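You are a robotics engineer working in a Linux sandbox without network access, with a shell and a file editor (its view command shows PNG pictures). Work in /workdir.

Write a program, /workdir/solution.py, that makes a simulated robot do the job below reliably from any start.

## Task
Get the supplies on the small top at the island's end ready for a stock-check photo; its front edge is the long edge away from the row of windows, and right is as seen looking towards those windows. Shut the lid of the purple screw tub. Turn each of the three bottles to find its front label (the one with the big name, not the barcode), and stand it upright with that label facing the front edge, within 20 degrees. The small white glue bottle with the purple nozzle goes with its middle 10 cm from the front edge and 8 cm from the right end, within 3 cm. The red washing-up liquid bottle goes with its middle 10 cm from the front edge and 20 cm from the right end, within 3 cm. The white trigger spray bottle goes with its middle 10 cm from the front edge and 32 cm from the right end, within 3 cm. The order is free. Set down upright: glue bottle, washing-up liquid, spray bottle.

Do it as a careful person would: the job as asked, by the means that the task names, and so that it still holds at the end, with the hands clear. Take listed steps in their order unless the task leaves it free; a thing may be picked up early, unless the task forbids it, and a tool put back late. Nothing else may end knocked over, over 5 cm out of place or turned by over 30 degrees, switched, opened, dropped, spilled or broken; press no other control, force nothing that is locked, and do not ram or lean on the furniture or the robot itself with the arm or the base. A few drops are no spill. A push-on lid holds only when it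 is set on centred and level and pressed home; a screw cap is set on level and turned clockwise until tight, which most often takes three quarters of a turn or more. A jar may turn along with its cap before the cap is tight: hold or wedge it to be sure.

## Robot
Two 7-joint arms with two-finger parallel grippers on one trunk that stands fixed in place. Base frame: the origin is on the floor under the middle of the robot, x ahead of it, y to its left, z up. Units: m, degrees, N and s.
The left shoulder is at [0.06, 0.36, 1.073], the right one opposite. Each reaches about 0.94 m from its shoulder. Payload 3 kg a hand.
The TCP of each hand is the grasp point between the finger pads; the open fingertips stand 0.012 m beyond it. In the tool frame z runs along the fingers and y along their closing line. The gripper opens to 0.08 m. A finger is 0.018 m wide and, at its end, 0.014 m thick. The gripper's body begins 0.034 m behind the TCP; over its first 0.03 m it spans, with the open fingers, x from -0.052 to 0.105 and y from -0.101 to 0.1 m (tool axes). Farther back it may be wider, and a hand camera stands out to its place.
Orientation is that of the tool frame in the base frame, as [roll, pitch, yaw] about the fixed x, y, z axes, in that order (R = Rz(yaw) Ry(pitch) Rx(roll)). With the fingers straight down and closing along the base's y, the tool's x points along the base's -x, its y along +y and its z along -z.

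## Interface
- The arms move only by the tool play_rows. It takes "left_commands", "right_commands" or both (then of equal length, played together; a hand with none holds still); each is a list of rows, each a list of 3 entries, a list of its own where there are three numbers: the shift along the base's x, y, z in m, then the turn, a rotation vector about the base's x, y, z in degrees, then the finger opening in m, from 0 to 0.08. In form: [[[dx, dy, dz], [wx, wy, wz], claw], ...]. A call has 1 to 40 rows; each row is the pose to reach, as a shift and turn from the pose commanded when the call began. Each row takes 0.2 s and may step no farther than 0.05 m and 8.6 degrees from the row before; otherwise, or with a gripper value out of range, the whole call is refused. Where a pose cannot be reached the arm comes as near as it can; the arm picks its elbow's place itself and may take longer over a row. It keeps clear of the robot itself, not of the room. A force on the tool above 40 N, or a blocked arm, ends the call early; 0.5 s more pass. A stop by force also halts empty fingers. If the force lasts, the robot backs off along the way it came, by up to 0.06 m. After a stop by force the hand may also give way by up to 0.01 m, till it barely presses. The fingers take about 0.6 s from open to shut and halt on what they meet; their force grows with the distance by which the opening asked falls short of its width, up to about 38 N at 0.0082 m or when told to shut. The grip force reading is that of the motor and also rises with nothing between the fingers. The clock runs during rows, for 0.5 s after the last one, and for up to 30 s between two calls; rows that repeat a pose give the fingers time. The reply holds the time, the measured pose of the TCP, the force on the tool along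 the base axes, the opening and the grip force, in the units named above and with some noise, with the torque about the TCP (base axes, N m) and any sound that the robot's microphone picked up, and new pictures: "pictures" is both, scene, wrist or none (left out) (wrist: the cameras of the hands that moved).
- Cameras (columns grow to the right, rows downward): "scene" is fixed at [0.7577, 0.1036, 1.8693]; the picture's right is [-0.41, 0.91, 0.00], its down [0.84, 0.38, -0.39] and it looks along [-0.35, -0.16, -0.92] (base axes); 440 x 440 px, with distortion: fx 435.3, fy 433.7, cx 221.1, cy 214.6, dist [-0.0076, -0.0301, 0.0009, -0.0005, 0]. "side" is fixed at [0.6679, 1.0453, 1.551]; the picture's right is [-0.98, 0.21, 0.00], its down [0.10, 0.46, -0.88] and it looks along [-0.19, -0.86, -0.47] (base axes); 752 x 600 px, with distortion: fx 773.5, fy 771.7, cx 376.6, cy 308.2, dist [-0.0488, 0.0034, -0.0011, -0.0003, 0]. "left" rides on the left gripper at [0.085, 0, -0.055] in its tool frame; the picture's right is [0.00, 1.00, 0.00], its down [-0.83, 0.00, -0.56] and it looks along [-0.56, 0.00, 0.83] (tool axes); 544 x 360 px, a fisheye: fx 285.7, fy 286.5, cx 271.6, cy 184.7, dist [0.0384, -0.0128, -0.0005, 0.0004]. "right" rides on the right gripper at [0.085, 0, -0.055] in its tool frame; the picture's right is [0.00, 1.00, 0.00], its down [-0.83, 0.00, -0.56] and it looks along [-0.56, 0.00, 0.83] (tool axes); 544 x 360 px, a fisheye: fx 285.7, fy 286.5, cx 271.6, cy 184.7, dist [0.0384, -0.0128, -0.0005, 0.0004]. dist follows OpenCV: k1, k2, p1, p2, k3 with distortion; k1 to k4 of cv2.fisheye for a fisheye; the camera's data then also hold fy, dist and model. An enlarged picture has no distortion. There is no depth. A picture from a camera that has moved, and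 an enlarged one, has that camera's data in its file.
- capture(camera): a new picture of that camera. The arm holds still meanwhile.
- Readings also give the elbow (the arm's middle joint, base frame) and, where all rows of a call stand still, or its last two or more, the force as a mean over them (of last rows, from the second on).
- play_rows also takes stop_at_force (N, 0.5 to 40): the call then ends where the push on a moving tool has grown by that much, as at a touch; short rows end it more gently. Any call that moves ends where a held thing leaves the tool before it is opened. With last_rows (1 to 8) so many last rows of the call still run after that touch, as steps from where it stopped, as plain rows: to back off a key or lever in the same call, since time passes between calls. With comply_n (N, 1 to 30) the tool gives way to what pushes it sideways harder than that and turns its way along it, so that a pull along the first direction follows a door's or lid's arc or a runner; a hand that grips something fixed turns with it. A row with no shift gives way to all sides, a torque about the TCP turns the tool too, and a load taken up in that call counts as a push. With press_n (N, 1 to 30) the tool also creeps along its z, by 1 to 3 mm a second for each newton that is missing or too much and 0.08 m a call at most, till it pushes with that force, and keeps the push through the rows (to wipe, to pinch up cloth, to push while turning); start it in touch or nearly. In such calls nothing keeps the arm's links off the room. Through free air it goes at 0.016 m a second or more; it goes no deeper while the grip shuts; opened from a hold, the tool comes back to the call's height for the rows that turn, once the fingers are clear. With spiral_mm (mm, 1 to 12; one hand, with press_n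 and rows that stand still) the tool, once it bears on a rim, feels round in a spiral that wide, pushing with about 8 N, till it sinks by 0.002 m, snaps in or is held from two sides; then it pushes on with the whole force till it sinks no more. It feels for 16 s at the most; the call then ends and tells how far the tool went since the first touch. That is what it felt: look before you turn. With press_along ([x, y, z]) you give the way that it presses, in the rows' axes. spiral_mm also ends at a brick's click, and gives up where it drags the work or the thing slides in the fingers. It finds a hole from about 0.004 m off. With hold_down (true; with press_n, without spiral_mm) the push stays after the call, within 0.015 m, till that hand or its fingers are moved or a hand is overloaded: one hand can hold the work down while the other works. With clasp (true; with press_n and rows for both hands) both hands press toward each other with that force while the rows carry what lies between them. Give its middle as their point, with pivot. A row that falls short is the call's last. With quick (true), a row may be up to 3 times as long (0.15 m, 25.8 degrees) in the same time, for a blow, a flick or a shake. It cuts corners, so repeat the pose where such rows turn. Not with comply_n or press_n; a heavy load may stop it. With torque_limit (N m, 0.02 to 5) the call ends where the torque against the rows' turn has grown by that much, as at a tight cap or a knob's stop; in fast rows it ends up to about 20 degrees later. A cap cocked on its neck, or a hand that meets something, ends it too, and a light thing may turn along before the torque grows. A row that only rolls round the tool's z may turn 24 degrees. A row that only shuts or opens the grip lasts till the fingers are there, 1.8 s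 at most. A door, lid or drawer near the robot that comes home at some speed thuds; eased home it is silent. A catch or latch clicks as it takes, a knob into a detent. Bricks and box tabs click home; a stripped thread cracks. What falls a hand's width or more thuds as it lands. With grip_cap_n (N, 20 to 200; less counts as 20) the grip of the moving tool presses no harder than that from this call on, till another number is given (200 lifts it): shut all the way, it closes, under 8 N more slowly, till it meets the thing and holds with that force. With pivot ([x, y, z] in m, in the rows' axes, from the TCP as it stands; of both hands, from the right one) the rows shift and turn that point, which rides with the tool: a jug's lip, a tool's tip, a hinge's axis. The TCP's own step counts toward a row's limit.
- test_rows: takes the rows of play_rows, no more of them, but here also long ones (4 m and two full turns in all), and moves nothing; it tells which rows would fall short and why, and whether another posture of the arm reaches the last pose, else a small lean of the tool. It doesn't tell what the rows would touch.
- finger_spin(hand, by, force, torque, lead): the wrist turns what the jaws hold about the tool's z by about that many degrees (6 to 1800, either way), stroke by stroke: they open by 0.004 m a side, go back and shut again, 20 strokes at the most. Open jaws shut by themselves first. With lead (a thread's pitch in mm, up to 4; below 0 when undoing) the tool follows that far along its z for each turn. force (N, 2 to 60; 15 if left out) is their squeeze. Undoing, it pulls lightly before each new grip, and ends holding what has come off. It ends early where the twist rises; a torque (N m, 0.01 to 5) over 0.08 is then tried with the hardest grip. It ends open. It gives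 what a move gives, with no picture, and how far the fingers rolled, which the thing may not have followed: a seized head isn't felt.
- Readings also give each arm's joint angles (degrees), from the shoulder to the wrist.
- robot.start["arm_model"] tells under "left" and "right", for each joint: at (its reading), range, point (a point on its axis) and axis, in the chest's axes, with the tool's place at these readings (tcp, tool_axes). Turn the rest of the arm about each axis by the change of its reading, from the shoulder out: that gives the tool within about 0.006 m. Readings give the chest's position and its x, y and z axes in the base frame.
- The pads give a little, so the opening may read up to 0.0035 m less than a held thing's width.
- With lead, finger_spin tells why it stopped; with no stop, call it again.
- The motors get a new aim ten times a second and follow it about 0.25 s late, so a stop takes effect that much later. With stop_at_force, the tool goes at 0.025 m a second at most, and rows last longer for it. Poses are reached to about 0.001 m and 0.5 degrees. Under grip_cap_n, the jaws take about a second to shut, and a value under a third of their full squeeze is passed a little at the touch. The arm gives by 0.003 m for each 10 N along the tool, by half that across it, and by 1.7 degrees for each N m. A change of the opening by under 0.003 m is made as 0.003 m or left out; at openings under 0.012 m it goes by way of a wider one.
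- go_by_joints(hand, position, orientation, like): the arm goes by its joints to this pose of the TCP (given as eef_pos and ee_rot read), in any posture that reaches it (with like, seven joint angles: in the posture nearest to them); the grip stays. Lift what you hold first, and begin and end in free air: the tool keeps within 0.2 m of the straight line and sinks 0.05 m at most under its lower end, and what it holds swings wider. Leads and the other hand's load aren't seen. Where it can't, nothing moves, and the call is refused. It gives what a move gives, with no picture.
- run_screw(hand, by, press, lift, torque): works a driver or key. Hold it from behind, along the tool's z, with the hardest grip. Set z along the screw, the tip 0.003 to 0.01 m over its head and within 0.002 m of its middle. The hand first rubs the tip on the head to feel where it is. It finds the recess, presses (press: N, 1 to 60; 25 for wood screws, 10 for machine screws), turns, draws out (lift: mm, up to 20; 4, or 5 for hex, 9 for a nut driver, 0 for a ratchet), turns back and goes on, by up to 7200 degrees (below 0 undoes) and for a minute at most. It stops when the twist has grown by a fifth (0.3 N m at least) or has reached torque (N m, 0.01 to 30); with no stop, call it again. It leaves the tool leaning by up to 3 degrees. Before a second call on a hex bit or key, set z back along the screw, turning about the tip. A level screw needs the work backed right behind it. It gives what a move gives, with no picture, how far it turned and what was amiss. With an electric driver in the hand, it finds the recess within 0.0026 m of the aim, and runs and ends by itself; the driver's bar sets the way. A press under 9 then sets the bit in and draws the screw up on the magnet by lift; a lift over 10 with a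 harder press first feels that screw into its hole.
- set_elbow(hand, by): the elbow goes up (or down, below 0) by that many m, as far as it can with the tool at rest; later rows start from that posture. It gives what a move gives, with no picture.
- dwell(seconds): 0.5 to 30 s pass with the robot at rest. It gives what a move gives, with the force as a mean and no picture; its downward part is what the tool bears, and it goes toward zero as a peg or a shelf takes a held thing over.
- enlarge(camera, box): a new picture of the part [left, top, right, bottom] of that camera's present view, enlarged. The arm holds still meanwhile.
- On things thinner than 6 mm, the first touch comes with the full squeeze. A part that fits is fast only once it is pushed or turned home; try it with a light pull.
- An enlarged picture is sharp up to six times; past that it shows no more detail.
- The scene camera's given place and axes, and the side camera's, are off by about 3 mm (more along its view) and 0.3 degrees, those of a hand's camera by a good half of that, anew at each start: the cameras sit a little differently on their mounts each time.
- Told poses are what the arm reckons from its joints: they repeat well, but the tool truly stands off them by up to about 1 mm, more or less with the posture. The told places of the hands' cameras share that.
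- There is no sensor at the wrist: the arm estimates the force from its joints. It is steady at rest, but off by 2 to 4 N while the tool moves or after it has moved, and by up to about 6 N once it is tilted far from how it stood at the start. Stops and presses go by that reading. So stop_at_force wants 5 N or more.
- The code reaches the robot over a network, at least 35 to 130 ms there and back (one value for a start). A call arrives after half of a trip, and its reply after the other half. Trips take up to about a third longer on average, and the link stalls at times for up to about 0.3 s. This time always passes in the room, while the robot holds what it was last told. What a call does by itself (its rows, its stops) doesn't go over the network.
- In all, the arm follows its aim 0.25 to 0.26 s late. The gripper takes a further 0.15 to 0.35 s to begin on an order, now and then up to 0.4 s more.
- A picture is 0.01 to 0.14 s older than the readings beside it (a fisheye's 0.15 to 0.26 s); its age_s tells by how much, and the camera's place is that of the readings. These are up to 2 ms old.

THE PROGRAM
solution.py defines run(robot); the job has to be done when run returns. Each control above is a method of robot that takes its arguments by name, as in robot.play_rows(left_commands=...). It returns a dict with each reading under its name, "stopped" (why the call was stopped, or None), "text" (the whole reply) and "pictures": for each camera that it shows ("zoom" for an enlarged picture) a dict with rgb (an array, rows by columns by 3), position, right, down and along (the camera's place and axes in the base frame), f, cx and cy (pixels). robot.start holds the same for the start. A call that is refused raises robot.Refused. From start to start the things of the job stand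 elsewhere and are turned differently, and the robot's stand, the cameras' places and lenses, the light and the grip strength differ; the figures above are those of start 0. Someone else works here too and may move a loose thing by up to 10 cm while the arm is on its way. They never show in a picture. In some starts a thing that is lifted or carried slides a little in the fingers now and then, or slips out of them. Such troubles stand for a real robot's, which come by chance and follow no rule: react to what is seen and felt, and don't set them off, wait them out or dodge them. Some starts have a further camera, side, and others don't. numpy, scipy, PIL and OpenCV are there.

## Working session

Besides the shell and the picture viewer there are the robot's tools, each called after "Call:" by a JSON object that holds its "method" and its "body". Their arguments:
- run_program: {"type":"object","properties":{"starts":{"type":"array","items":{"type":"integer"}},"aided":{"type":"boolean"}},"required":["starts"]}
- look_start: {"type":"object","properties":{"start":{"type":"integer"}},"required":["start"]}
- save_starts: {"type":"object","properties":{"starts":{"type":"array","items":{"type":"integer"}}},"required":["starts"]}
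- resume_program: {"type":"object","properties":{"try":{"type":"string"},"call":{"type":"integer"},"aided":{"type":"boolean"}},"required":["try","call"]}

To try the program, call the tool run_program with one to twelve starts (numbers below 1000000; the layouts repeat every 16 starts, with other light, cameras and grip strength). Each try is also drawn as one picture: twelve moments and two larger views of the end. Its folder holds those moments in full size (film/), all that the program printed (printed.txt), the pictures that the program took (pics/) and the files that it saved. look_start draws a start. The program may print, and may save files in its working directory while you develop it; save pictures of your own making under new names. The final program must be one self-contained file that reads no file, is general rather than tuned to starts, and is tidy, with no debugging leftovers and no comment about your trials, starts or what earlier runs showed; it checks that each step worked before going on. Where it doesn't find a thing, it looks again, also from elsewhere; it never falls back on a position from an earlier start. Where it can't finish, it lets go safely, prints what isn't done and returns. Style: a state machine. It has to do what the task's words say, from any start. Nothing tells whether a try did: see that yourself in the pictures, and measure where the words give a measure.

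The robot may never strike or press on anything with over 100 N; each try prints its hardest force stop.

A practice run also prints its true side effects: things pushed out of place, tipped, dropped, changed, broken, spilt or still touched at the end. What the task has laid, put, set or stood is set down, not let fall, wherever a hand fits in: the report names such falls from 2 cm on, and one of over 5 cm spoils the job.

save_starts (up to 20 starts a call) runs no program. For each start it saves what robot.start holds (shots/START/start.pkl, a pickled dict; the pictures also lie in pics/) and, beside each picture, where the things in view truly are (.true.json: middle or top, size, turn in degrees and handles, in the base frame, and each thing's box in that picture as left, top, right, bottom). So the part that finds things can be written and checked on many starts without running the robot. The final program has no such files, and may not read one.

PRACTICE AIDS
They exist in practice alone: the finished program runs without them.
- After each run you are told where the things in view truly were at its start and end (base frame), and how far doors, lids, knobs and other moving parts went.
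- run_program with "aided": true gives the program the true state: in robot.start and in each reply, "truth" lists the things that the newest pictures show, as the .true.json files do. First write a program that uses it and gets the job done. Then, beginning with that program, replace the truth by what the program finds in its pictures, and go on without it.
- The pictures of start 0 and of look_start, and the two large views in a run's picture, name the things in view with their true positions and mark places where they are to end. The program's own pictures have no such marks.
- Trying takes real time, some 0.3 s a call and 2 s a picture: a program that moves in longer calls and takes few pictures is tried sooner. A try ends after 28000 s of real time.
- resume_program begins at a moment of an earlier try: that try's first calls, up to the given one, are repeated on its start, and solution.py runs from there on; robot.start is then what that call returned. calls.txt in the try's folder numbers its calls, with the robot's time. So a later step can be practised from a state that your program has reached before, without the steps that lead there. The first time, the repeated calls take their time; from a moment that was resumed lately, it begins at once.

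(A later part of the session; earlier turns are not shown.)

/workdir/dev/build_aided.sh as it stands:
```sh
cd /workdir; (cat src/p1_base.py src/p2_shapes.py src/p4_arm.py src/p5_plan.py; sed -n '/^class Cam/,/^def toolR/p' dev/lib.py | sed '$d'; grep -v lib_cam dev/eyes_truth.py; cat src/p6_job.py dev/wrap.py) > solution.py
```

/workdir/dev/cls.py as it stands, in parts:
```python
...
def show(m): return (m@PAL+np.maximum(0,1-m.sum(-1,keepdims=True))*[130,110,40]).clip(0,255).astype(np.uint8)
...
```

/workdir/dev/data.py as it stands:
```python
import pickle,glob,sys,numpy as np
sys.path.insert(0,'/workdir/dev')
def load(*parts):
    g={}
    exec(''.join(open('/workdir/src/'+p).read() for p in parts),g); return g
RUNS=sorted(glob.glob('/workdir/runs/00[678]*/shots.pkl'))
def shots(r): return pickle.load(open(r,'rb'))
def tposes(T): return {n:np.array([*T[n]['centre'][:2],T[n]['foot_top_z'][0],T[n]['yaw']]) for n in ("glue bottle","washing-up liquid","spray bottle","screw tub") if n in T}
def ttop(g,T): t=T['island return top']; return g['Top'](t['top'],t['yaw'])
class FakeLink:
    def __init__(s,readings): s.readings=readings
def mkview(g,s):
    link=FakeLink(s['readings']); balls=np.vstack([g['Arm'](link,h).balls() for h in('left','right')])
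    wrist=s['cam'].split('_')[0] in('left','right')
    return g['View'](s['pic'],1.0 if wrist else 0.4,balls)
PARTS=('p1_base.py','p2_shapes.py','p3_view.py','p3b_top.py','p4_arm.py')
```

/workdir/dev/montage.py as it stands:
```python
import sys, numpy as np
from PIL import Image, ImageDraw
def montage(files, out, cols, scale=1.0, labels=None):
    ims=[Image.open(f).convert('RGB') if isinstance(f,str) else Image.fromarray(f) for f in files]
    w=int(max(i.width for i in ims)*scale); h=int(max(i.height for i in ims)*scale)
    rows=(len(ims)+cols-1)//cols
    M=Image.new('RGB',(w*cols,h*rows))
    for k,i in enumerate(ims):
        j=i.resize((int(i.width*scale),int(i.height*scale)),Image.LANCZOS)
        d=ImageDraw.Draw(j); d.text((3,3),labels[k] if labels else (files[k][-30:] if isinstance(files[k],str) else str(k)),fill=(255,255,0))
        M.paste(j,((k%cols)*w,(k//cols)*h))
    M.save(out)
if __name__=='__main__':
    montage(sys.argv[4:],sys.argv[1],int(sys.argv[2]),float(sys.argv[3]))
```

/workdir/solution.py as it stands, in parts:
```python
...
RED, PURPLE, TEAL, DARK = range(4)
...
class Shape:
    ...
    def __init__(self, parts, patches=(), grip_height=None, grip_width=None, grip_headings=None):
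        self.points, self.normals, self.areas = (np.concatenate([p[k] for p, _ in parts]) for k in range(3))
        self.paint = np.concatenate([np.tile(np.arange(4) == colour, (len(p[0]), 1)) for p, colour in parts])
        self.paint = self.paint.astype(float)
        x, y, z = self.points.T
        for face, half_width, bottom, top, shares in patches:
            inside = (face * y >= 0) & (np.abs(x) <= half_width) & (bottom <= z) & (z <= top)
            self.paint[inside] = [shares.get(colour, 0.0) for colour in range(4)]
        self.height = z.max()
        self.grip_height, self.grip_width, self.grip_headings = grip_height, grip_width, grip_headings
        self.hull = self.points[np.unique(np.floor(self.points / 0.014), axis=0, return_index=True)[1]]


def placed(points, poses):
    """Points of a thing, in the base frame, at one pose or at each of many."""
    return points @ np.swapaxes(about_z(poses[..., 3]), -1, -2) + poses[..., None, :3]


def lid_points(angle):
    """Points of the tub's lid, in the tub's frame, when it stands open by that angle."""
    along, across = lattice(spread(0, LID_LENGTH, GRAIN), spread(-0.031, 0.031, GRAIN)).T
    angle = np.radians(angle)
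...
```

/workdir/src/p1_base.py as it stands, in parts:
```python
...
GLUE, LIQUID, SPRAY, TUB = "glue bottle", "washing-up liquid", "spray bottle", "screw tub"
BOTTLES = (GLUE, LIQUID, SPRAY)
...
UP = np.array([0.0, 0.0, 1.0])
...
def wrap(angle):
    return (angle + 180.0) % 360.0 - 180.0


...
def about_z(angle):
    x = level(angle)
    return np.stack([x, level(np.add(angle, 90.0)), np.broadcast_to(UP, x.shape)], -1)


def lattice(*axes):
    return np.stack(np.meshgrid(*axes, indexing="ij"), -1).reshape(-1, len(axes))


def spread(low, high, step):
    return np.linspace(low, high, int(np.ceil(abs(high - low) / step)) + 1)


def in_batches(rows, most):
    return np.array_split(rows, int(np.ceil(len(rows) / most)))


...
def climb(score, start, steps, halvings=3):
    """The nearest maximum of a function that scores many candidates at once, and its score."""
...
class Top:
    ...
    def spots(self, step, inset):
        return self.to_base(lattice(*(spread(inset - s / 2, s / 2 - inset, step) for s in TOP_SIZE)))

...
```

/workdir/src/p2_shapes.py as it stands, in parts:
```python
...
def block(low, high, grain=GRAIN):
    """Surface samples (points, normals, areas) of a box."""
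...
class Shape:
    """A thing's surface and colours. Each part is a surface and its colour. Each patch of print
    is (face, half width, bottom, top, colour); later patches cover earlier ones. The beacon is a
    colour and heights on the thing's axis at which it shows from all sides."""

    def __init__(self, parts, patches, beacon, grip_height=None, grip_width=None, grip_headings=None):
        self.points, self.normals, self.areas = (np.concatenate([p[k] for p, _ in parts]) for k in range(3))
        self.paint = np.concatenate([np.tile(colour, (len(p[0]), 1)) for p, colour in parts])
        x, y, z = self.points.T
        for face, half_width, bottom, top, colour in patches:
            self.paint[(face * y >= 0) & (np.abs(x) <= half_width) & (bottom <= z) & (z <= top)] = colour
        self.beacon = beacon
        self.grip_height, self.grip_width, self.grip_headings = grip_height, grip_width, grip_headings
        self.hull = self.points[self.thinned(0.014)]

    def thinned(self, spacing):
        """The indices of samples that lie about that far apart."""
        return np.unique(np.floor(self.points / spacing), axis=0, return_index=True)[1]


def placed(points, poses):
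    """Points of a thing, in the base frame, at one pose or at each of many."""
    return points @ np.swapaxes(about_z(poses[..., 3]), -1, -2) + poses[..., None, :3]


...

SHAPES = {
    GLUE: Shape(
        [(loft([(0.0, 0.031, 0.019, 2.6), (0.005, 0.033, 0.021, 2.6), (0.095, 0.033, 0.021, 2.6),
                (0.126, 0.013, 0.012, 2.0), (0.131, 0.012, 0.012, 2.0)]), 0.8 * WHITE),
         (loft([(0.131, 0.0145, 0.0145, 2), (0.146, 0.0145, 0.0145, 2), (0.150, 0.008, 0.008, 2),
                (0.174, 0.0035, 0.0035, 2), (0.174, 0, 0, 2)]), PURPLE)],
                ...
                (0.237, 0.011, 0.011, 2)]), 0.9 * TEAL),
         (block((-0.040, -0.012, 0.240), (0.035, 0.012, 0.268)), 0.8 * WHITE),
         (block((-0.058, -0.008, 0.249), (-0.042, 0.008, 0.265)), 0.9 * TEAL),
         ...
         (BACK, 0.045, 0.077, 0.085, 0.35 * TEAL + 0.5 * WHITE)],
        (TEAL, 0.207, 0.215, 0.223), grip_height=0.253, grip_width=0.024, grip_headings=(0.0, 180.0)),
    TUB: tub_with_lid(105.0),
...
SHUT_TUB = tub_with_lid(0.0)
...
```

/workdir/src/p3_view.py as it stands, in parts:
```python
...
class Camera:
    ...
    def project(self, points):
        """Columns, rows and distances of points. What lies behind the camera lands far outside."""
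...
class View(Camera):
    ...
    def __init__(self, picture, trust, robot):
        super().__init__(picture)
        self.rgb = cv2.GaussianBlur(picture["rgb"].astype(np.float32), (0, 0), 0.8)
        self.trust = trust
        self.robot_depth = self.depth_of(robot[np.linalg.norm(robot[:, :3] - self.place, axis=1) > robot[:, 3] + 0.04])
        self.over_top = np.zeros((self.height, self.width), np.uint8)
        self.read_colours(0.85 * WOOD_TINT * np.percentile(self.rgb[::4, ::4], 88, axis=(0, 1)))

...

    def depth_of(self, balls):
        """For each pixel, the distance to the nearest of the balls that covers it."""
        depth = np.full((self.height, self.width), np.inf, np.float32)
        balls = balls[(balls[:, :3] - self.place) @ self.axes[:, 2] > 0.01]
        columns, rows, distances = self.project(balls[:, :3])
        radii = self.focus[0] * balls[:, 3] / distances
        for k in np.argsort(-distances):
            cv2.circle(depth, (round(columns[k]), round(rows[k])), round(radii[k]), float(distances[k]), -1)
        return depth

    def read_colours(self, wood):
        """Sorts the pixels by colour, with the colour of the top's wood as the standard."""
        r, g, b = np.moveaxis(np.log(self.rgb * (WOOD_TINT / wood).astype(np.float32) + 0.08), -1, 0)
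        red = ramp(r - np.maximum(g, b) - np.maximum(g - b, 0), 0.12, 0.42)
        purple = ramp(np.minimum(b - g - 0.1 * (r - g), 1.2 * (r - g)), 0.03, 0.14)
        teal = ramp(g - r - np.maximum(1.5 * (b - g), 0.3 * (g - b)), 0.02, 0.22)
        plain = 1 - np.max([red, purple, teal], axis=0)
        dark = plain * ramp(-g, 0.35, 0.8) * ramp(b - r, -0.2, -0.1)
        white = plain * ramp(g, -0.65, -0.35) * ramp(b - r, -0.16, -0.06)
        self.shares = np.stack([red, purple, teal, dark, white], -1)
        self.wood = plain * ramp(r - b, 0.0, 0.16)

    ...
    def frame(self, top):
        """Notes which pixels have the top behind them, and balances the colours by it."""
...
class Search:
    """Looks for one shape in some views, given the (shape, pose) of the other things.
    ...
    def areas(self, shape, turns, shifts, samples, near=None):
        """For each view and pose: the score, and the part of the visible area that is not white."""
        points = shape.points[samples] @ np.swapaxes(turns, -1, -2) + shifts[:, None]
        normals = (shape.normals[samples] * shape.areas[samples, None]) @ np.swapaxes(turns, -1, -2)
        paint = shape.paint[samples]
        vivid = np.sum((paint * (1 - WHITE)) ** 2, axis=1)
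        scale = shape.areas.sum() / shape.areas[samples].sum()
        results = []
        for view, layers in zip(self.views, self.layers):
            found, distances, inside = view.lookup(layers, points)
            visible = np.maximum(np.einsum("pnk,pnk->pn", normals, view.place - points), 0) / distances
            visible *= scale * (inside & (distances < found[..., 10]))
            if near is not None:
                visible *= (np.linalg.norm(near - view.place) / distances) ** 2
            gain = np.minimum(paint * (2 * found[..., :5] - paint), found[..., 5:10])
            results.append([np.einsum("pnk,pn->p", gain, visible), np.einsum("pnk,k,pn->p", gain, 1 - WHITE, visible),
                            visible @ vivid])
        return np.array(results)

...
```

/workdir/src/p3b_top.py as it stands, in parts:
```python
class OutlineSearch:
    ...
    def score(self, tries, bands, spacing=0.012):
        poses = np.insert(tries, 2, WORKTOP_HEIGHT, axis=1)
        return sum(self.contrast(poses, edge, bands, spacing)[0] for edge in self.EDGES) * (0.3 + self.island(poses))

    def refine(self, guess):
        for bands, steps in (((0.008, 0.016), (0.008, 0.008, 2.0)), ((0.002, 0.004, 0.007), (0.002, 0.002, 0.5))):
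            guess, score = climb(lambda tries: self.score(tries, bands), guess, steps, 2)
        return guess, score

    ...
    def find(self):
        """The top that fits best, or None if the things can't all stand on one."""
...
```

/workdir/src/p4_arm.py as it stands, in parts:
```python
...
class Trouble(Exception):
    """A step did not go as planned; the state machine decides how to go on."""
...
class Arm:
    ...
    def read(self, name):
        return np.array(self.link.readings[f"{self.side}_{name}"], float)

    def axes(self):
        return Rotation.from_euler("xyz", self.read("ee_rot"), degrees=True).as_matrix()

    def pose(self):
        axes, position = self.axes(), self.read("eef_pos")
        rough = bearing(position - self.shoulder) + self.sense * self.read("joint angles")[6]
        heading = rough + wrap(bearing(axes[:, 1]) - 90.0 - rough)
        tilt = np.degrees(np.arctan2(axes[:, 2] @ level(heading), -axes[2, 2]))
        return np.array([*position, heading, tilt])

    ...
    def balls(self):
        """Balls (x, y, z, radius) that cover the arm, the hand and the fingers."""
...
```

```bash
cd /workdir/dev; cat > t_hand.py <<'E'
from data import *
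import time
g=load(*PARTS); globals().update({k:v for k,v in g.items() if not k.startswith('__')})
FAR=int(sys.argv[1]); EV=3
def hang(shape,pose,pivot,tries):
    """tries: slide, lean x, lean y, twist"""
    h=pivot[2]-pose[2]
    tip=Rotation.from_rotvec(np.cross(np.c_[tries[:,1:3],tries[:,0]*0],UP)/h).as_matrix()
    return tip@about_z(pose[3]+tries[:,3]), pivot+np.einsum('pij,pj->pi',tip,pose[:3]-pivot-np.outer(tries[:,0],UP))
def job(r):
    S=shots(r); out=[]
    for k,s in enumerate(S):
        if not s['tag'].startswith(('grip','held ')): continue
        name=s['tag'].split(' ',1)[1]; T=s['truth']; top=ttop(g,T); P=tposes(T); sh=dict(SHAPES); shape=sh[name]
        if T['screw tub lid']['now']<5: sh[TUB]=SHUT_TUB
        arm=Arm(FakeLink(s['readings']),s['cam']); hp=arm.pose(); v=mkview(g,s).frame(top); others=[(sh[n],p) for n,p in P.items() if n!=name]
        if s['tag'].startswith('grip'):
            if T[name]['tilt']>3: ref=None; continue
            p0=P[name].copy(); p0[2]=.87; p0[:2]+=np.random.randn(2)*0.002; p0[3]+=np.random.randn()*3
            se=Search([v],others); p0,_=se.refine(shape,p0,(.001,.001,2),EV,1)
            base,_=climb(lambda t:se.score(shape,*hang(shape,p0,hp[:3],t),slice(None,None,EV),p0[:3]+shape.points.mean(0)),[0,0,0,0],[.002,.004,.004,4],2)
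            ref=(p0,hp,np.array(T[name]['centre'])-hp[:3],base,T[name]['yaw']); continue
        if ref is None or T[name]['tilt']>40: continue
        far=[mkview(g,x).frame(top) for x in S[k+1:k+3] if x['tag'].startswith('heldfar')][:FAR]
        if FAR and not far: continue
        for f in far: f.trust=0.4
        p0,h0,c0,base,y0=ref; turn=about_z(hp[3]-h0[3]); p=np.array([*(hp[:3]+turn@(p0[:3]-h0[:3])),p0[3]+hp[3]-h0[3]])
        d=np.array(T[name]['centre'])-hp[:3]-turn@c0; tl=d[:2]*(h0[2]-.87)/-c0[2]; ts=-d[2]+(-c0[2])*(1-np.cos(np.radians(T[name]['tilt'])))
        se=Search([v]+far,others); b=np.array([base[0],*(turn[:2,:2]@base[1:3]),base[3]]); t0=time.time()
        f=lambda t:se.score(shape,*hang(shape,p,hp[:3],t),slice(None,None,EV),p[:3]+shape.points.mean(0))
        e,sc=climb(f,b,[.004,.008,.008,6],2); e=e-b
        out.append((name,ts*1000,e[0]*1000,np.linalg.norm(tl)*1000,np.linalg.norm(e[1:3]-tl)*1000,e[3]-wrap(T[name]['yaw']-y0-hp[3]+h0[3]),r[14:25],k,time.time()-t0))
    return out
if __name__=='__main__':
    from multiprocessing import Pool
    R=sum(Pool(2).map(job,RUNS),[])
    for name in BOTTLES:
        A=np.array([r[1:6] for r in R if r[0]==name]); print(name,len(A),'slide err',np.percentile(A[:,1]-A[:,0],[0,5,50,95,100]).round(1),'lean err',np.percentile(A[:,3],[50,95,100]).round(1),'twist',np.percentile(abs(A[:,4]),[50,95,100]))
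    for r in R:
        if r[1]>3 or abs(r[2]-r[1])>3.5 or r[4]>10: print(r[0][:5],np.round(r[1:6],0),r[6:8])
    print(np.mean([r[-1] for r in R]))
E
export OMP_NUM_THREADS=1 OPENBLAS_NUM_THREADS=1; time python t_hand.py 0 | head -90
```

```text
multiprocessing.pool.RemoteTraceback: 
"""
Traceback (most recent call last):
  File "/workdir/dev/t_hand.py", line 23, in job
    if ref is None or T[name]['tilt']>40: continue
       ^^^
UnboundLocalError: cannot access local variable 'ref' where it is not associated with a value
"""

The above exception was the direct cause of the following exception:

Traceback (most recent call last):
  File "/workdir/dev/t_hand.py", line 36, in <module>
    R=sum(Pool(2).map(job,RUNS),[])
          ~~~~~~~~~~~^^^^^^^^^^
UnboundLocalError: cannot access local variable 'ref' where it is not associated with a value

real	0m17.927s
user	0m29.923s
sys	0m0.711s
```

```bash
cd /workdir/dev; sed -i 's/    S=shots(r); out=\[\]$/    S=shots(r); out=[]; ref=None/' t_hand.py; export OMP_NUM_THREADS=1 OPENBLAS_NUM_THREADS=1; time python t_hand.py 0 | head -70
```

```text
glue bottle 126 slide err [-4.4 -3.4 -0.7  1.1  2. ] lean err [ 4.2 16.7 71.5] twist [ 3.45008727 13.05013091 46.9       ]
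washing-up liquid 130 slide err [-4.  -2.  -0.1  2.2  5.2] lean err [2.5 5.9 8.2] twist [ 2.89991273  8.8989877  15.50122174]
spray bottle 138 slide err [-4.9 -1.1  0.5 26.5 51.6] lean err [  8.8  76.2 123.6] twist [0.32386529 3.00005236 8.8       ]
glue  [ 0. -1.  0. 13. 11.] ('007_start11', 28)
glue  [ 0. -1.  1. 11.  0.] ('007_start11', 29)
glue  [ 0.  0.  1. 41. 26.] ('007_start11', 31)
glue  [ 0.  2.  1. 72. 47.] ('007_start11', 32)
glue  [ 0.  0.  3. 57. 44.] ('007_start11', 33)
spray [0. 4. 1. 1. 0.] ('007_start11', 40)
spray [-0.  7.  1.  1.  0.] ('007_start11', 41)
spray [-0. 10.  0.  7. -1.] ('007_start11', 43)
spray [-0.  7.  2. 61.  0.] ('007_start11', 44)
spray [-0.  7.  2. 57.  0.] ('007_start11', 45)
spray [ 0.  8.  1. 76.  0.] ('007_start11', 46)
washi [15. 19.  1.  1. -2.] ('007_start15', 25)
washi [15. 20.  1.  1.  1.] ('007_start15', 26)
washi [15. 19.  1.  2. -1.] ('007_start15', 27)
spray [ 1.  4.  2. 11.  0.] ('007_start15', 54)
spray [-0.  4.  1. 10. -0.] ('007_start15', 55)
spray [ 0.  4.  2. 14. -0.] ('007_start15', 56)
spray [ 0.  4.  2. 10.  0.] ('007_start15', 58)
spray [ 1.  4.  1. 10. -0.] ('007_start15', 59)
glue  [-0.  0.  2. 10.  4.] ('007_start2/', 22)
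glue  [  0.   0.   4.  10. -12.] ('007_start2/', 23)
glue  [ 1.  0.  1. 12.  0.] ('007_start2/', 25)
glue  [-0.  0.  2. 18.  3.] ('007_start2/', 27)
spray [ 1.  0.  1. 11.  3.] ('007_start2/', 49)
spray [ 0.  0.  2. 27. -0.] ('007_start2/', 51)
spray [ 0.  2.  2. 21.  2.] ('007_start2/', 55)
washi [13. 11.  6.  2. -0.] ('007_start24', 26)
washi [13. 11.  6.  3.  1.] ('007_start24', 27)
washi [13. 11.  6.  3.  1.] ('007_start24', 28)
spray [ 0.  0.  1. 11. -0.] ('007_start24', 57)
spray [ 0.  8.  2.  0. -0.] ('008_start1/', 51)
spray [17. 22. 11.  4.  0.] ('008_start1/', 52)
spray [17. 22. 11.  4.  0.] ('008_start1/', 55)
spray [16. 26.  7.  5. -1.] ('008_start1/', 58)
spray [17. 26.  5.  4. -1.] ('008_start1/', 61)
spray [-0.  4.  3.  8. -1.] ('008_start1/', 66)
spray [ 0.  4.  4.  9. -1.] ('008_start1/', 67)
spray [-0.  3.  3. 11. -0.] ('008_start1/', 69)
spray [-1. 22.  2. 60. -1.] ('008_start1/', 70)
spray [-1. 18.  2. 46. -1.] ('008_start1/', 71)
spray [ 1. 13.  1. 72. -1.] ('008_start1/', 72)
spray [ 0.  0.  3. 14.  2.] ('008_start10', 47)
spray [ 0.  1.  2. 11. -1.] ('008_start10', 48)
spray [ 1.  0.  2. 14. -1.] ('008_start10', 49)
spray [ 0.  0.  1. 16. -1.] ('008_start10', 51)
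spray [ 0.  0.  1. 14. -1.] ('008_start10', 52)
spray [ 0.  0.  2. 13.  0.] ('008_start10', 53)
glue  [ 0. -4.  2.  3. -2.] ('008_start12', 13)
glue  [ 0. -4.  1.  5. -9.] ('008_start12', 18)
glue  [ 0. -4.  1.  3. -3.] ('008_start12', 19)
glue  [ 0. -4.  1.  8.  6.] ('008_start12', 21)
washi [ 0. -4.  3.  6. -3.] ('008_start12', 33)
spray [ 0.  3.  1. 15. -2.] ('008_start12', 48)
spray [-0.  0.  3. 11. -0.] ('008_start12', 49)
spray [ 0.  0.  4. 12. -0.] ('008_start12', 50)
spray [ 0.  0.  4. 12. -0.] ('008_start12', 53)
washi [-1.  4.  4.  3. -8.] ('008_start13', 34)
spray [-0.  1.  2. 24.  0.] ('008_start13', 47)
spray [ 0.  0.  2. 25.  0.] ('008_start13', 48)
spray [-0. -1.  2. 21.  0.] ('008_start13', 49)
spray [ 0. -1.  1. 19.  0.] ('008_start13', 52)
spray [-0.  2.  2. 24.  0.] ('008_start13', 53)
spray [ 0. -1.  2. 13. -0.] ('008_start13', 54)
spray [ 0. -1.  2. 11. -0.] ('008_start13', 55)
spray [ 0. -2.  2. 12. -0.] ('008_start13', 58)
spray [0. 8. 1. 9. 1.] ('008_start14', 50)
spray [ 0. 36.  3. 15.  1.] ('008_start14', 51)
real	0m18.842s
user	0m30.411s
sys	0m0.944s
```

```bash
cd /workdir; python - <<'E'
s=open('src/p3_view.py').read()
a=s.index('    def depth_of'); b=s.index('    def read_colours')
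s=s[:a]+'''    def nearest_of(self, balls):
        """For each pixel, the index of the nearest of the balls that covers it, or -1."""
        nearest = np.full((self.height, self.width), -1, np.int32)
        columns, rows, distances = self.project(balls[:, :3])
        radii = self.focus[0] * balls[:, 3] / distances
        ahead = ((balls[:, :3] - self.place) @ self.axes[:, 2] > 0.01) & (distances > balls[:, 3] + 0.04)
        for k in sorted(np.flatnonzero(ahead), key=lambda k: -distances[k]):
            cv2.circle(nearest, (round(columns[k]), round(rows[k])), round(radii[k]), int(k), -1)
        return nearest

    def depth_of(self, balls):
        distances = np.linalg.norm(balls[:, :3] - self.place, axis=1)
        return np.append(distances, np.inf).astype(np.float32)[self.nearest_of(balls)]

    def edges(self, blur):
        """For each pixel, the structure tensor (xx, xy, yy), scaled by that of its surroundings."""
        image = cv2.GaussianBlur(np.log(self.rgb + 10), (0, 0), blur)
        dy, dx = np.gradient(image, axis=(0, 1))
        tensor = np.dstack([np.sum(dx * dx, -1), np.sum(dx * dy, -1), np.sum(dy * dy, -1)])
        return tensor / (cv2.GaussianBlur(tensor[..., 0] + tensor[..., 2], (0, 0), 2 + 2 * blur) + (0.012 / blur) ** 2)[..., None]

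'''+s[b:]
s=s.replace("self.depth_of(robot[np.linalg.norm(robot[:, :3] - self.place, axis=1) > robot[:, 3] + 0.04])","self.depth_of(robot)")
open('src/p3_view.py','w').write(s)
E
cat > src/p3c_hold.py <<'E'


class Hold:
    """The edges of a bottle as the hand's camera saw them when the fingers had shut on it. As long
    as it sits fast they stay on the same pixels; if not, they tell how it has moved."""

    def __init__(self, view, shape, pose, hand):
        self.view, self.hand, self.height = view, hand, hand[2] - pose[2]
        points = placed(shape.points, pose)
        nearest, edges = view.nearest_of(np.insert(points, 3, 0.004, axis=1)), view.edges(1.0)
        strength = edges[..., 0] + edges[..., 2]
        free = ~ndimage.binary_dilation(np.isfinite(view.robot_depth), iterations=3)
        rows, columns = np.nonzero((nearest >= 0) & free & (strength > 1.3) & (strength >= 0.8 * ndimage.maximum_filter(strength, 3)))
        if len(rows) < 60:
            raise Trouble("the bottle does not show in the hand's picture")
        rows, columns = (np.take(k, np.linspace(0, len(k) - 1, 300).astype(int)) for k in (rows, columns))
        self.points = points[nearest[rows, columns]]
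        self.offsets = np.array([columns, rows]) - view.project(self.points)[:2]
        self.across = edges[rows, columns] / strength[rows, columns, None] * [1, 2, 1]

    def score(self, edges, tries):
        """For each try (slide, shift of the foot in x and y, twist): how well the edges show."""
        turns = Rotation.from_rotvec(np.stack([tries[:, 2] / self.height, -tries[:, 1] / self.height, np.radians(tries[:, 3])], -1))
        points = (self.points - self.hand[:3] - tries[:, :1, None] * UP) @ np.swapaxes(turns.as_matrix(), 1, 2) + self.hand[:3]
        columns, rows = (self.view.project(points)[:2] + self.offsets[:, None]).astype(np.float32)
        response = np.einsum("pnk,nk->pn", cv2.remap(edges, columns, rows, cv2.INTER_LINEAR), self.across)
        return np.sqrt(np.clip(response, 0, 2.5)).mean(1) - np.linalg.norm(tries * [3, 1.5, 1.5, 0.006], axis=1)

    def change(self, view, hand):
        """How far the bottle has slid down, how far its foot has swung aside, and how well it shows."""
        blurred, sharp = view.edges(2.5), view.edges(1.0)
        tries = lattice(spread(0, 0.027, 0.003), spread(-0.048, 0.048, 0.006), spread(-0.048, 0.048, 0.006), [0.0])
        scores = np.concatenate([self.score(blurred, part) for part in in_batches(tries, 500)])
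        starts = [np.zeros(4), *tries[np.argsort(-scores)[:4]]]
        best, score = max((climb(lambda tries: self.score(sharp, tries), start, (0.0015, 0.003, 0.003, 2.0), 1)
                           for start in starts), key=lambda fit: fit[1])
        return best[0], about_z(hand[3] - self.hand[3])[:2, :2] @ best[1:3], score
E
sed -i "s/'p3b_top.py',/'p3b_top.py','p3c_hold.py',/" dev/data.py
cat > dev/t_hand.py <<'E'
from data import *
import time,cv2
g=load(*PARTS); globals().update({k:v for k,v in g.items() if not k.startswith('__')})
def job(r):
    S=shots(r); out=[]; ref=None; np.random.seed(1)
    for k,s in enumerate(S):
        if not s['tag'].startswith(('grip','held ')): continue
        name=s['tag'].split(' ',1)[1]; T=s['truth']; P=tposes(T); shape=SHAPES[name]
        arm=Arm(FakeLink(s['readings']),s['cam']); hp=arm.pose(); v=mkview(g,s)
        if s['tag'].startswith('grip'):
            if T[name]['tilt']>3: ref=None; continue
            p0=P[name].copy(); p0[2]=.87; p0[:2]+=np.random.randn(2)*0.001; p0[3]+=np.random.randn()*3
            H=Hold(v,shape,p0,hp); ref=(hp,np.array(T[name]['centre'])-hp[:3])
            im=s['pic']['rgb'].copy(); c,rr=(v.project(H.points)[:2]+H.offsets).round().astype(int); im[rr,c]=(0,255,0); cv2.imwrite(f'/tmp/h_{r[14:25].strip("/")}_{k}.png',im[:,130:410,::-1]); continue
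        if ref is None or T[name]['tilt']>40: continue
        h0,c0=ref; turn=about_z(hp[3]-h0[3]); t0=time.time()
        d=np.array(T[name]['centre'])-hp[:3]-turn@c0; tl=d[:2]*(h0[2]-.87)/-c0[2]; ts=-d[2]+(-c0[2])*(1-np.cos(np.radians(T[name]['tilt'])))
        sl,le,sc=H.change(v,hp)
        out.append((name,ts*1000,sl*1000,np.linalg.norm(tl)*1000,np.linalg.norm(le-tl)*1000,sc*100,r[14:25],k,time.time()-t0))
    return out
if __name__=='__main__':
    from multiprocessing import Pool
    R=sum(Pool(2).map(job,RUNS),[])
    for name in BOTTLES:
        A=np.array([r[1:6] for r in R if r[0]==name]); print(name,len(A),'slide err',np.percentile(A[:,1]-A[:,0],[0,5,50,95,100]).round(1),'lean err',np.percentile(A[:,3],[50,95,100]).round(1),'score',np.percentile(A[:,4],[0,5,50]).round())
    for r in R:
        if r[1]>3 or abs(r[2]-r[1])>2.5 or r[4]>8: print(r[0][:5],np.round(r[1:6],0),r[6:8])
    print(np.mean([r[-1] for r in R]))
E
cd dev; rm -f /tmp/h_*; export OMP_NUM_THREADS=1 OPENBLAS_NUM_THREADS=1; time python t_hand.py 0 | head -50; python montage.py ../view/a.png 7 1.0 $(ls /tmp/h_* | head -14)
```

```text
glue bottle 126 slide err [-1.6 -1.  -0.3  0.2  0.4] lean err [1.6 3.2 3.7] score [ 96. 102. 122.]
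washing-up liquid 130 slide err [-3.2 -1.  -0.1  0.9  1.1] lean err [1.7 3.8 4.7] score [102. 105. 121.]
spray bottle 138 slide err [-7.4 -1.2 -0.1  1.   3. ] lean err [1.8 4.  7.7] score [ 93.  98. 116.]
washi [ 15.  15.   1.   1. 114.] ('007_start15', 25)
washi [ 15.  15.   1.   1. 113.] ('007_start15', 26)
washi [ 15.  15.   1.   1. 115.] ('007_start15', 27)
washi [ 13.  10.   6.   1. 113.] ('007_start24', 26)
washi [ 13.  10.   6.   1. 113.] ('007_start24', 27)
washi [ 13.  10.   6.   1. 113.] ('007_start24', 28)
spray [ 17.  10.  11.   5. 100.] ('008_start1/', 52)
spray [ 17.  14.  11.   5. 100.] ('008_start1/', 55)
spray [16.  9.  7.  1. 99.] ('008_start1/', 58)
spray [ 17.  14.   5.   1. 100.] ('008_start1/', 61)
spray [ -1.   2.   2.   0. 119.] ('008_start1/', 70)
spray [ 0.  3.  3.  2. 93.] ('008_start16', 52)
0.0929191221440504
real	0m26.903s
user	0m42.805s
sys	0m2.366s
```

View /workdir/view/a.png

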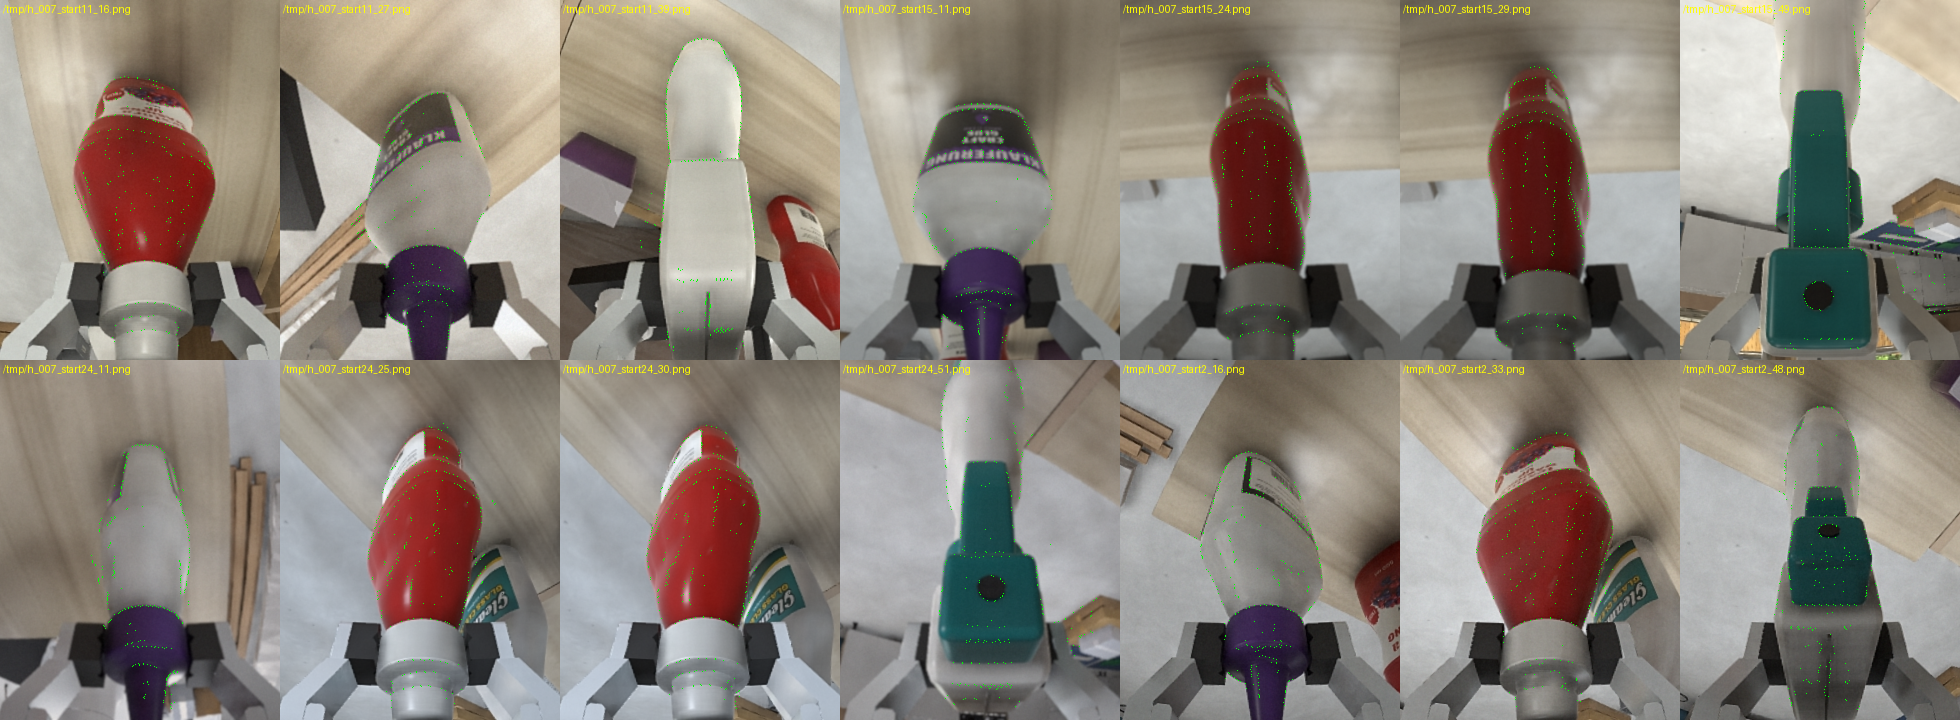

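```bash
cd /workdir; sed -i 's/np.log(self.rgb + 10)/np.log(self.rgb + 40)/; s/(0.012 \/ blur)/(0.010 \/ blur)/' src/p3_view.py
cd dev; cat > t_find2.py <<'E'
from data import *
import time
g=load(*PARTS); globals().update({k:v for k,v in g.items() if not k.startswith('__')})
def job(r):
    S=shots(r); out=[]
    base=[s for s in S if s['n']==1 and s['tag']=='survey' and s['cam'] in('left','right','scene')]
    for mode,ss in (('park',base),('front',base+[s for s in S if s['tag']=='front'][:1])):
        T=ss[-1]['truth']; top=ttop(g,T); P=tposes(T); V=[mkview(g,s).frame(top) for s in ss]; sh=dict(SHAPES); E={}
        for rnd in (0,1):
          for name in (LIQUID,SPRAY,TUB,GLUE):
            se=Search(V,[(sh[k],p) for k,p in E.items() if k!=name]); E[name],sc,lead=se.find(sh[name],top.spots(0.008,0.02))
            A=se.areas(sh[name],about_z(E[name][None,3]),E[name][None,:3],slice(None))[...,0]; d=E[name]-P[name]
            if rnd: out.append((mode,name,np.hypot(*d[:2])*1000,abs(wrap(d[3])),lead*1e4,A[:,1].sum()/A[:,2].sum(),np.sort(A[:,1])[-2]*1e4))
    for s in S:
        if not s['tag'].startswith(('hover','grip')): continue
        name=s['tag'].split(' ',1)[1]; T=s['truth']; P=tposes(T); sh=dict(SHAPES)
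        if T[name]['tilt']>2 or P[name][2]<.8: continue
        if T['screw tub lid']['now']<5: sh[TUB]=SHUT_TUB
        if s['tag'].startswith('hover'): hov=P[name]
        elif np.linalg.norm(hov-P[name])>0.01+3: continue
        other='left' if s['cam']=='right' else 'right'
        ss=[s]+[x for x in S if x['n']==s['n'] and x['tag']=='survey' and x['cam'] in(other+'_zoom','scene_zoom')]
        if np.linalg.norm(tposes(ss[-1]['truth'])[name][:2]-P[name][:2])>0.004: continue
        V=[mkview(g,x).frame(top) for x in ss]; V[0].trust=float(sys.argv[1])
        se=Search(V,[(sh[k],p) for k,p in P.items() if k!=name]); e,_=se.refine(sh[name],P[name]+np.random.randn(4)*[.003,.003,0,5]); d=e-P[name]
        A=se.areas(sh[name],about_z(e[None,3]),e[None,:3],slice(None))[...,0]
        out.append((s['tag'][:4],name,np.hypot(*d[:2])*1000,abs(wrap(d[3])),0,A[:,1].sum()/A[:,2].sum(),np.sort(A[:,1])[-2]*1e4))
    return out
if __name__=='__main__':
    from multiprocessing import Pool
    R=sum(Pool(2).map(job,RUNS[2:]),[])
    for mode in('park','front','hove','grip'):
      for name in SHAPES:
        A=np.array([r[2:] for r in R if r[:2]==(mode,name)])
        if len(A): print(mode,name[:5],len(A),'pos',np.percentile(A[:,0],[50,90,100]).round(1),'yaw',np.percentile(A[:,1],[50,90,100]).round(1),'lead',np.percentile(A[:,2],[0,10,50]).round(1),'q',np.percentile(A[:,3],[0,10,50]).round(2),'2nd',np.percentile(A[:,4],[0,10,50]).round(1))
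E
export OMP_NUM_THREADS=1 OPENBLAS_NUM_THREADS=1; time python t_find2.py 2; python t_hand.py | head -3
```

```text
park glue  16 pos [2.5 5.2 6.1] yaw [ 4.   6.8 22.5] lead [ 5.8 12.5 17.8] q [0.41 0.45 0.58] 2nd [1.9 3.8 6. ]
park washi 16 pos [2.7 4.5 9.4] yaw [2.8 5.2 5.5] lead [ 4.9 10.3 22.7] q [0.61 0.64 0.69] 2nd [31.8 39.6 51.6]
park spray 16 pos [4.5 7.6 9.7] yaw [2.5 5.8 6.5] lead [10.2 26.1 46.8] q [0.35 0.41 0.73] 2nd [ 5.7  6.6 11.3]
park screw 16 pos [3.  5.5 6.1] yaw [ 4.   8.  12.5] lead [ 5.1  7.4 16.9] q [0.51 0.63 0.73] 2nd [11.8 13.9 21.7]
front glue  16 pos [2.  4.5 7.1] yaw [4.  6.2 9. ] lead [11.  17.3 21.4] q [0.44 0.46 0.59] 2nd [4.4 5.2 6.6]
front washi 16 pos [2.7 4.5 7. ] yaw [2.5 3.8 5.5] lead [ 8.4 14.2 26.4] q [0.61 0.65 0.7 ] 2nd [38.8 46.6 53.1]
front spray 16 pos [4.4 7.5 9.1] yaw [3.  4.5 9.5] lead [22.  29.1 62.7] q [0.44 0.5  0.73] 2nd [ 8.7 10.2 11.6]
front screw 16 pos [2.6 4.9 6.1] yaw [1.2 3.2 8.5] lead [ 7.4 10.  23.9] q [0.64 0.67 0.8 ] 2nd [21.2 22.3 29.4]
hove glue  16 pos [1.5 2.7 4.2] yaw [2.  6.4 9.3] lead [0. 0. 0.] q [0.21 0.32 0.5 ] 2nd [1.3 2.8 5.6]
hove washi 16 pos [1.6 2.4 3.1] yaw [2.4 7.7 8.8] lead [0. 0. 0.] q [0.59 0.62 0.67] 2nd [17.2 18.5 22.5]
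hove spray 16 pos [3.3 4.6 7.6] yaw [0.9 5.  7.7] lead [0. 0. 0.] q [-0.13  0.05  0.68] 2nd [-7.8 -3.7  1.7]
hove screw 16 pos [2.4 5.1 5.5] yaw [0.9 4.4 6.3] lead [0. 0. 0.] q [0.21 0.47 0.69] 2nd [ 6.   6.8 19. ]
grip glue  16 pos [1.5 2.7 5.5] yaw [ 2.5 10.8 15.1] lead [0. 0. 0.] q [0.29 0.31 0.53] 2nd [1.2 2.3 6.1]
grip washi 17 pos [2.1 2.9 4. ] yaw [ 2.8  7.6 11.4] lead [0. 0. 0.] q [0.57 0.64 0.7 ] 2nd [23.  23.6 28.4]
grip spray 16 pos [3.4 4.5 6.9] yaw [1.3 3.7 4. ] lead [0. 0. 0.] q [-0.14  0.13  0.74] 2nd [-7.5 -2.9  9.5]
glue bottle 126 slide err [-1.6 -1.  -0.3  0.2  0.4] lean err [1.6 3.2 3.7] score [ 96. 104. 125.]
washing-up liquid 130 slide err [-3.2 -1.  -0.1  0.9  1.1] lean err [1.7 3.7 4.7] score [102. 106. 125.]
spray bottle 138 slide err [-6.9 -1.  -0.1  1.1  3.2] lean err [1.8 3.7 5.3] score [ 91.  98. 116.]
real	1m1.164s
user	1m55.613s
sys	0m1.172s
```

```bash
cd /workdir; python - <<'E'
s=open('src/p2_shapes.py').read()
s=s.replace("def __init__(self, parts, patches, beacon, grip_height","def __init__(self, parts, patches, beacon, head=None, grip_height")
s=s.replace("self.beacon = beacon\n","self.beacon, self.head = beacon, head\n")
s=s.replace('''at which it shows from all sides."""''','''at which it shows from all sides. The head is a box that
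    may hide other parts."""''')
s=s.replace('''        self.hull = self.points[self.thinned(0.014)]

    def thinned(self, spacing):
        """The indices of samples that lie about that far apart."""
        return np.unique(np.floor(self.points / spacing), axis=0, return_index=True)[1]
''','''        self.hull = self.points[np.unique(np.floor(self.points / 0.014), axis=0, return_index=True)[1]]

    def unshaded(self, samples, eyes):
        """For each eye (in the thing's frame) and sample: whether the head leaves it in sight."""
        if self.head is None:
            return True
        points = self.points[samples]
        low, high = ((corner - points) / (eyes[:, None] - points + 1e-9) for corner in self.head)
        enters, leaves = np.minimum(low, high).max(-1), np.maximum(low, high).min(-1)
        return (enters > leaves) | (enters < 0.002)
''')
s=s.replace("SHAPES = {\n","SPRAY_HEAD = (-0.040, -0.012, 0.240), (0.035, 0.012, 0.268)\nSHAPES = {\n").replace("block((-0.040, -0.012, 0.240), (0.035, 0.012, 0.268))","block(*SPRAY_HEAD)").replace("(TEAL, 0.207, 0.215, 0.223), grip","(TEAL, 0.207, 0.215, 0.223), SPRAY_HEAD, grip")
open('src/p2_shapes.py','w').write(s)
s=open('src/p3_view.py').read()
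s=s.replace('''            if near is not None:''','''            visible *= shape.unshaded(samples, np.einsum("pj,pjk->pk", view.place - shifts, turns))
            if near is not None:''')
open('src/p3_view.py','w').write(s)
s=open('dev/t_find2.py').read()
s=s.replace("np.sort(A[:,1])[-2]*1e4))","np.sort(A[:,1])[-2]*1e4,*(d[:3]@about_z(P[name][3]))[:2]*1000,wrap(d[3])))").replace("'2nd',np.percentile(A[:,4],[0,10,50]).round(1))","'2nd',np.percentile(A[:,4],[0,10]).round(1),'bias',A[:,5:].mean(0).round(1))")
open('dev/t_find2.py','w').write(s)
E
cd dev; export OMP_NUM_THREADS=1 OPENBLAS_NUM_THREADS=1; time python t_find2.py 2
```

```text
park glue  16 pos [2.5 5.2 6.3] yaw [ 4.5 13.  22.5] lead [11.4 13.8 18.5] q [0.41 0.44 0.58] 2nd [1.9 3.8] bias [-0.5 -0.3  4.8]
park washi 16 pos [2.7 4.5 9.9] yaw [2.8 5.2 5.5] lead [ 5.2 10.3 22.7] q [0.61 0.64 0.69] 2nd [31.8 39.6] bias [ 0.8 -0.1  0.5]
park spray 16 pos [4.4 6.5 9. ] yaw [2.2 4.8 5.5] lead [14.9 25.5 47. ] q [0.53 0.59 0.84] 2nd [5.9 6.8] bias [ 3.3 -1.6  1.1]
park screw 16 pos [3.5 5.5 6.4] yaw [ 4.2  8.  12. ] lead [ 5.1  6.9 17.2] q [0.51 0.63 0.74] 2nd [11.8 14.2] bias [ 1.7  1.8 -3.7]
front glue  16 pos [2.  4.5 7.1] yaw [4.  6.2 9. ] lead [11.  17.3 21.4] q [0.44 0.46 0.59] 2nd [4.4 5.2] bias [-0.2 -0.5  2.4]
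front washi 16 pos [2.7 4.5 7. ] yaw [2.5 3.8 5.5] lead [ 8.4 14.2 26.4] q [0.61 0.65 0.7 ] 2nd [38.8 46.6] bias [ 0.4 -0.4  0. ]
front spray 16 pos [4.7 7.7 9.3] yaw [2.8 4.  8.5] lead [20.3 29.1 59.7] q [0.56 0.6  0.86] 2nd [8.1 8.8] bias [ 3.7 -1.6  0.7]
front screw 16 pos [2.6 4.9 6.1] yaw [1.5 3.2 8.5] lead [ 7.4 10.  24.3] q [0.64 0.67 0.8 ] 2nd [21.2 22.3] bias [-0.   1.5 -0.7]
hove glue  16 pos [1.7 2.7 4.1] yaw [ 2.2  6.1 36.9] lead [0. 0. 0.] q [0.23 0.34 0.48] 2nd [1.9 2.5] bias [-0.1  0.3 -2.3]
hove washi 16 pos [1.5 2.8 4.4] yaw [3.3 6.8 9.6] lead [0. 0. 0.] q [0.58 0.61 0.67] 2nd [16.9 18.5] bias [-0.4 -0.1  1.8]
hove spray 16 pos [3.9 6.6 6.9] yaw [1.8 4.9 5.1] lead [0. 0. 0.] q [0.38 0.59 0.9 ] 2nd [0.2 0.5] bias [1.9 1.2 0.8]
hove screw 16 pos [2.1 4.8 4.8] yaw [0.7 2.9 4.7] lead [0. 0. 0.] q [0.23 0.47 0.7 ] 2nd [6.  6.9] bias [ 1.6  0.2 -0.6]
grip glue  16 pos [1.6 2.6 2.9] yaw [ 2.6  7.4 22. ] lead [0. 0. 0.] q [0.29 0.34 0.51] 2nd [0.9 2.8] bias [-0.2  0.2 -1.9]
grip washi 17 pos [1.7 3.1 4. ] yaw [2.5 7.5 9. ] lead [0. 0. 0.] q [0.57 0.64 0.71] 2nd [23.1 23.5] bias [-0.6  0.3  1.1]
grip spray 16 pos [3.6 5.8 6.8] yaw [2.1 5.2 6.2] lead [0. 0. 0.] q [0.31 0.7  0.94] 2nd [-0.7 -0.2] bias [2.8 0.3 0.9]
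real	1m16.845s
user	2m27.263s
sys	0m1.267s
```

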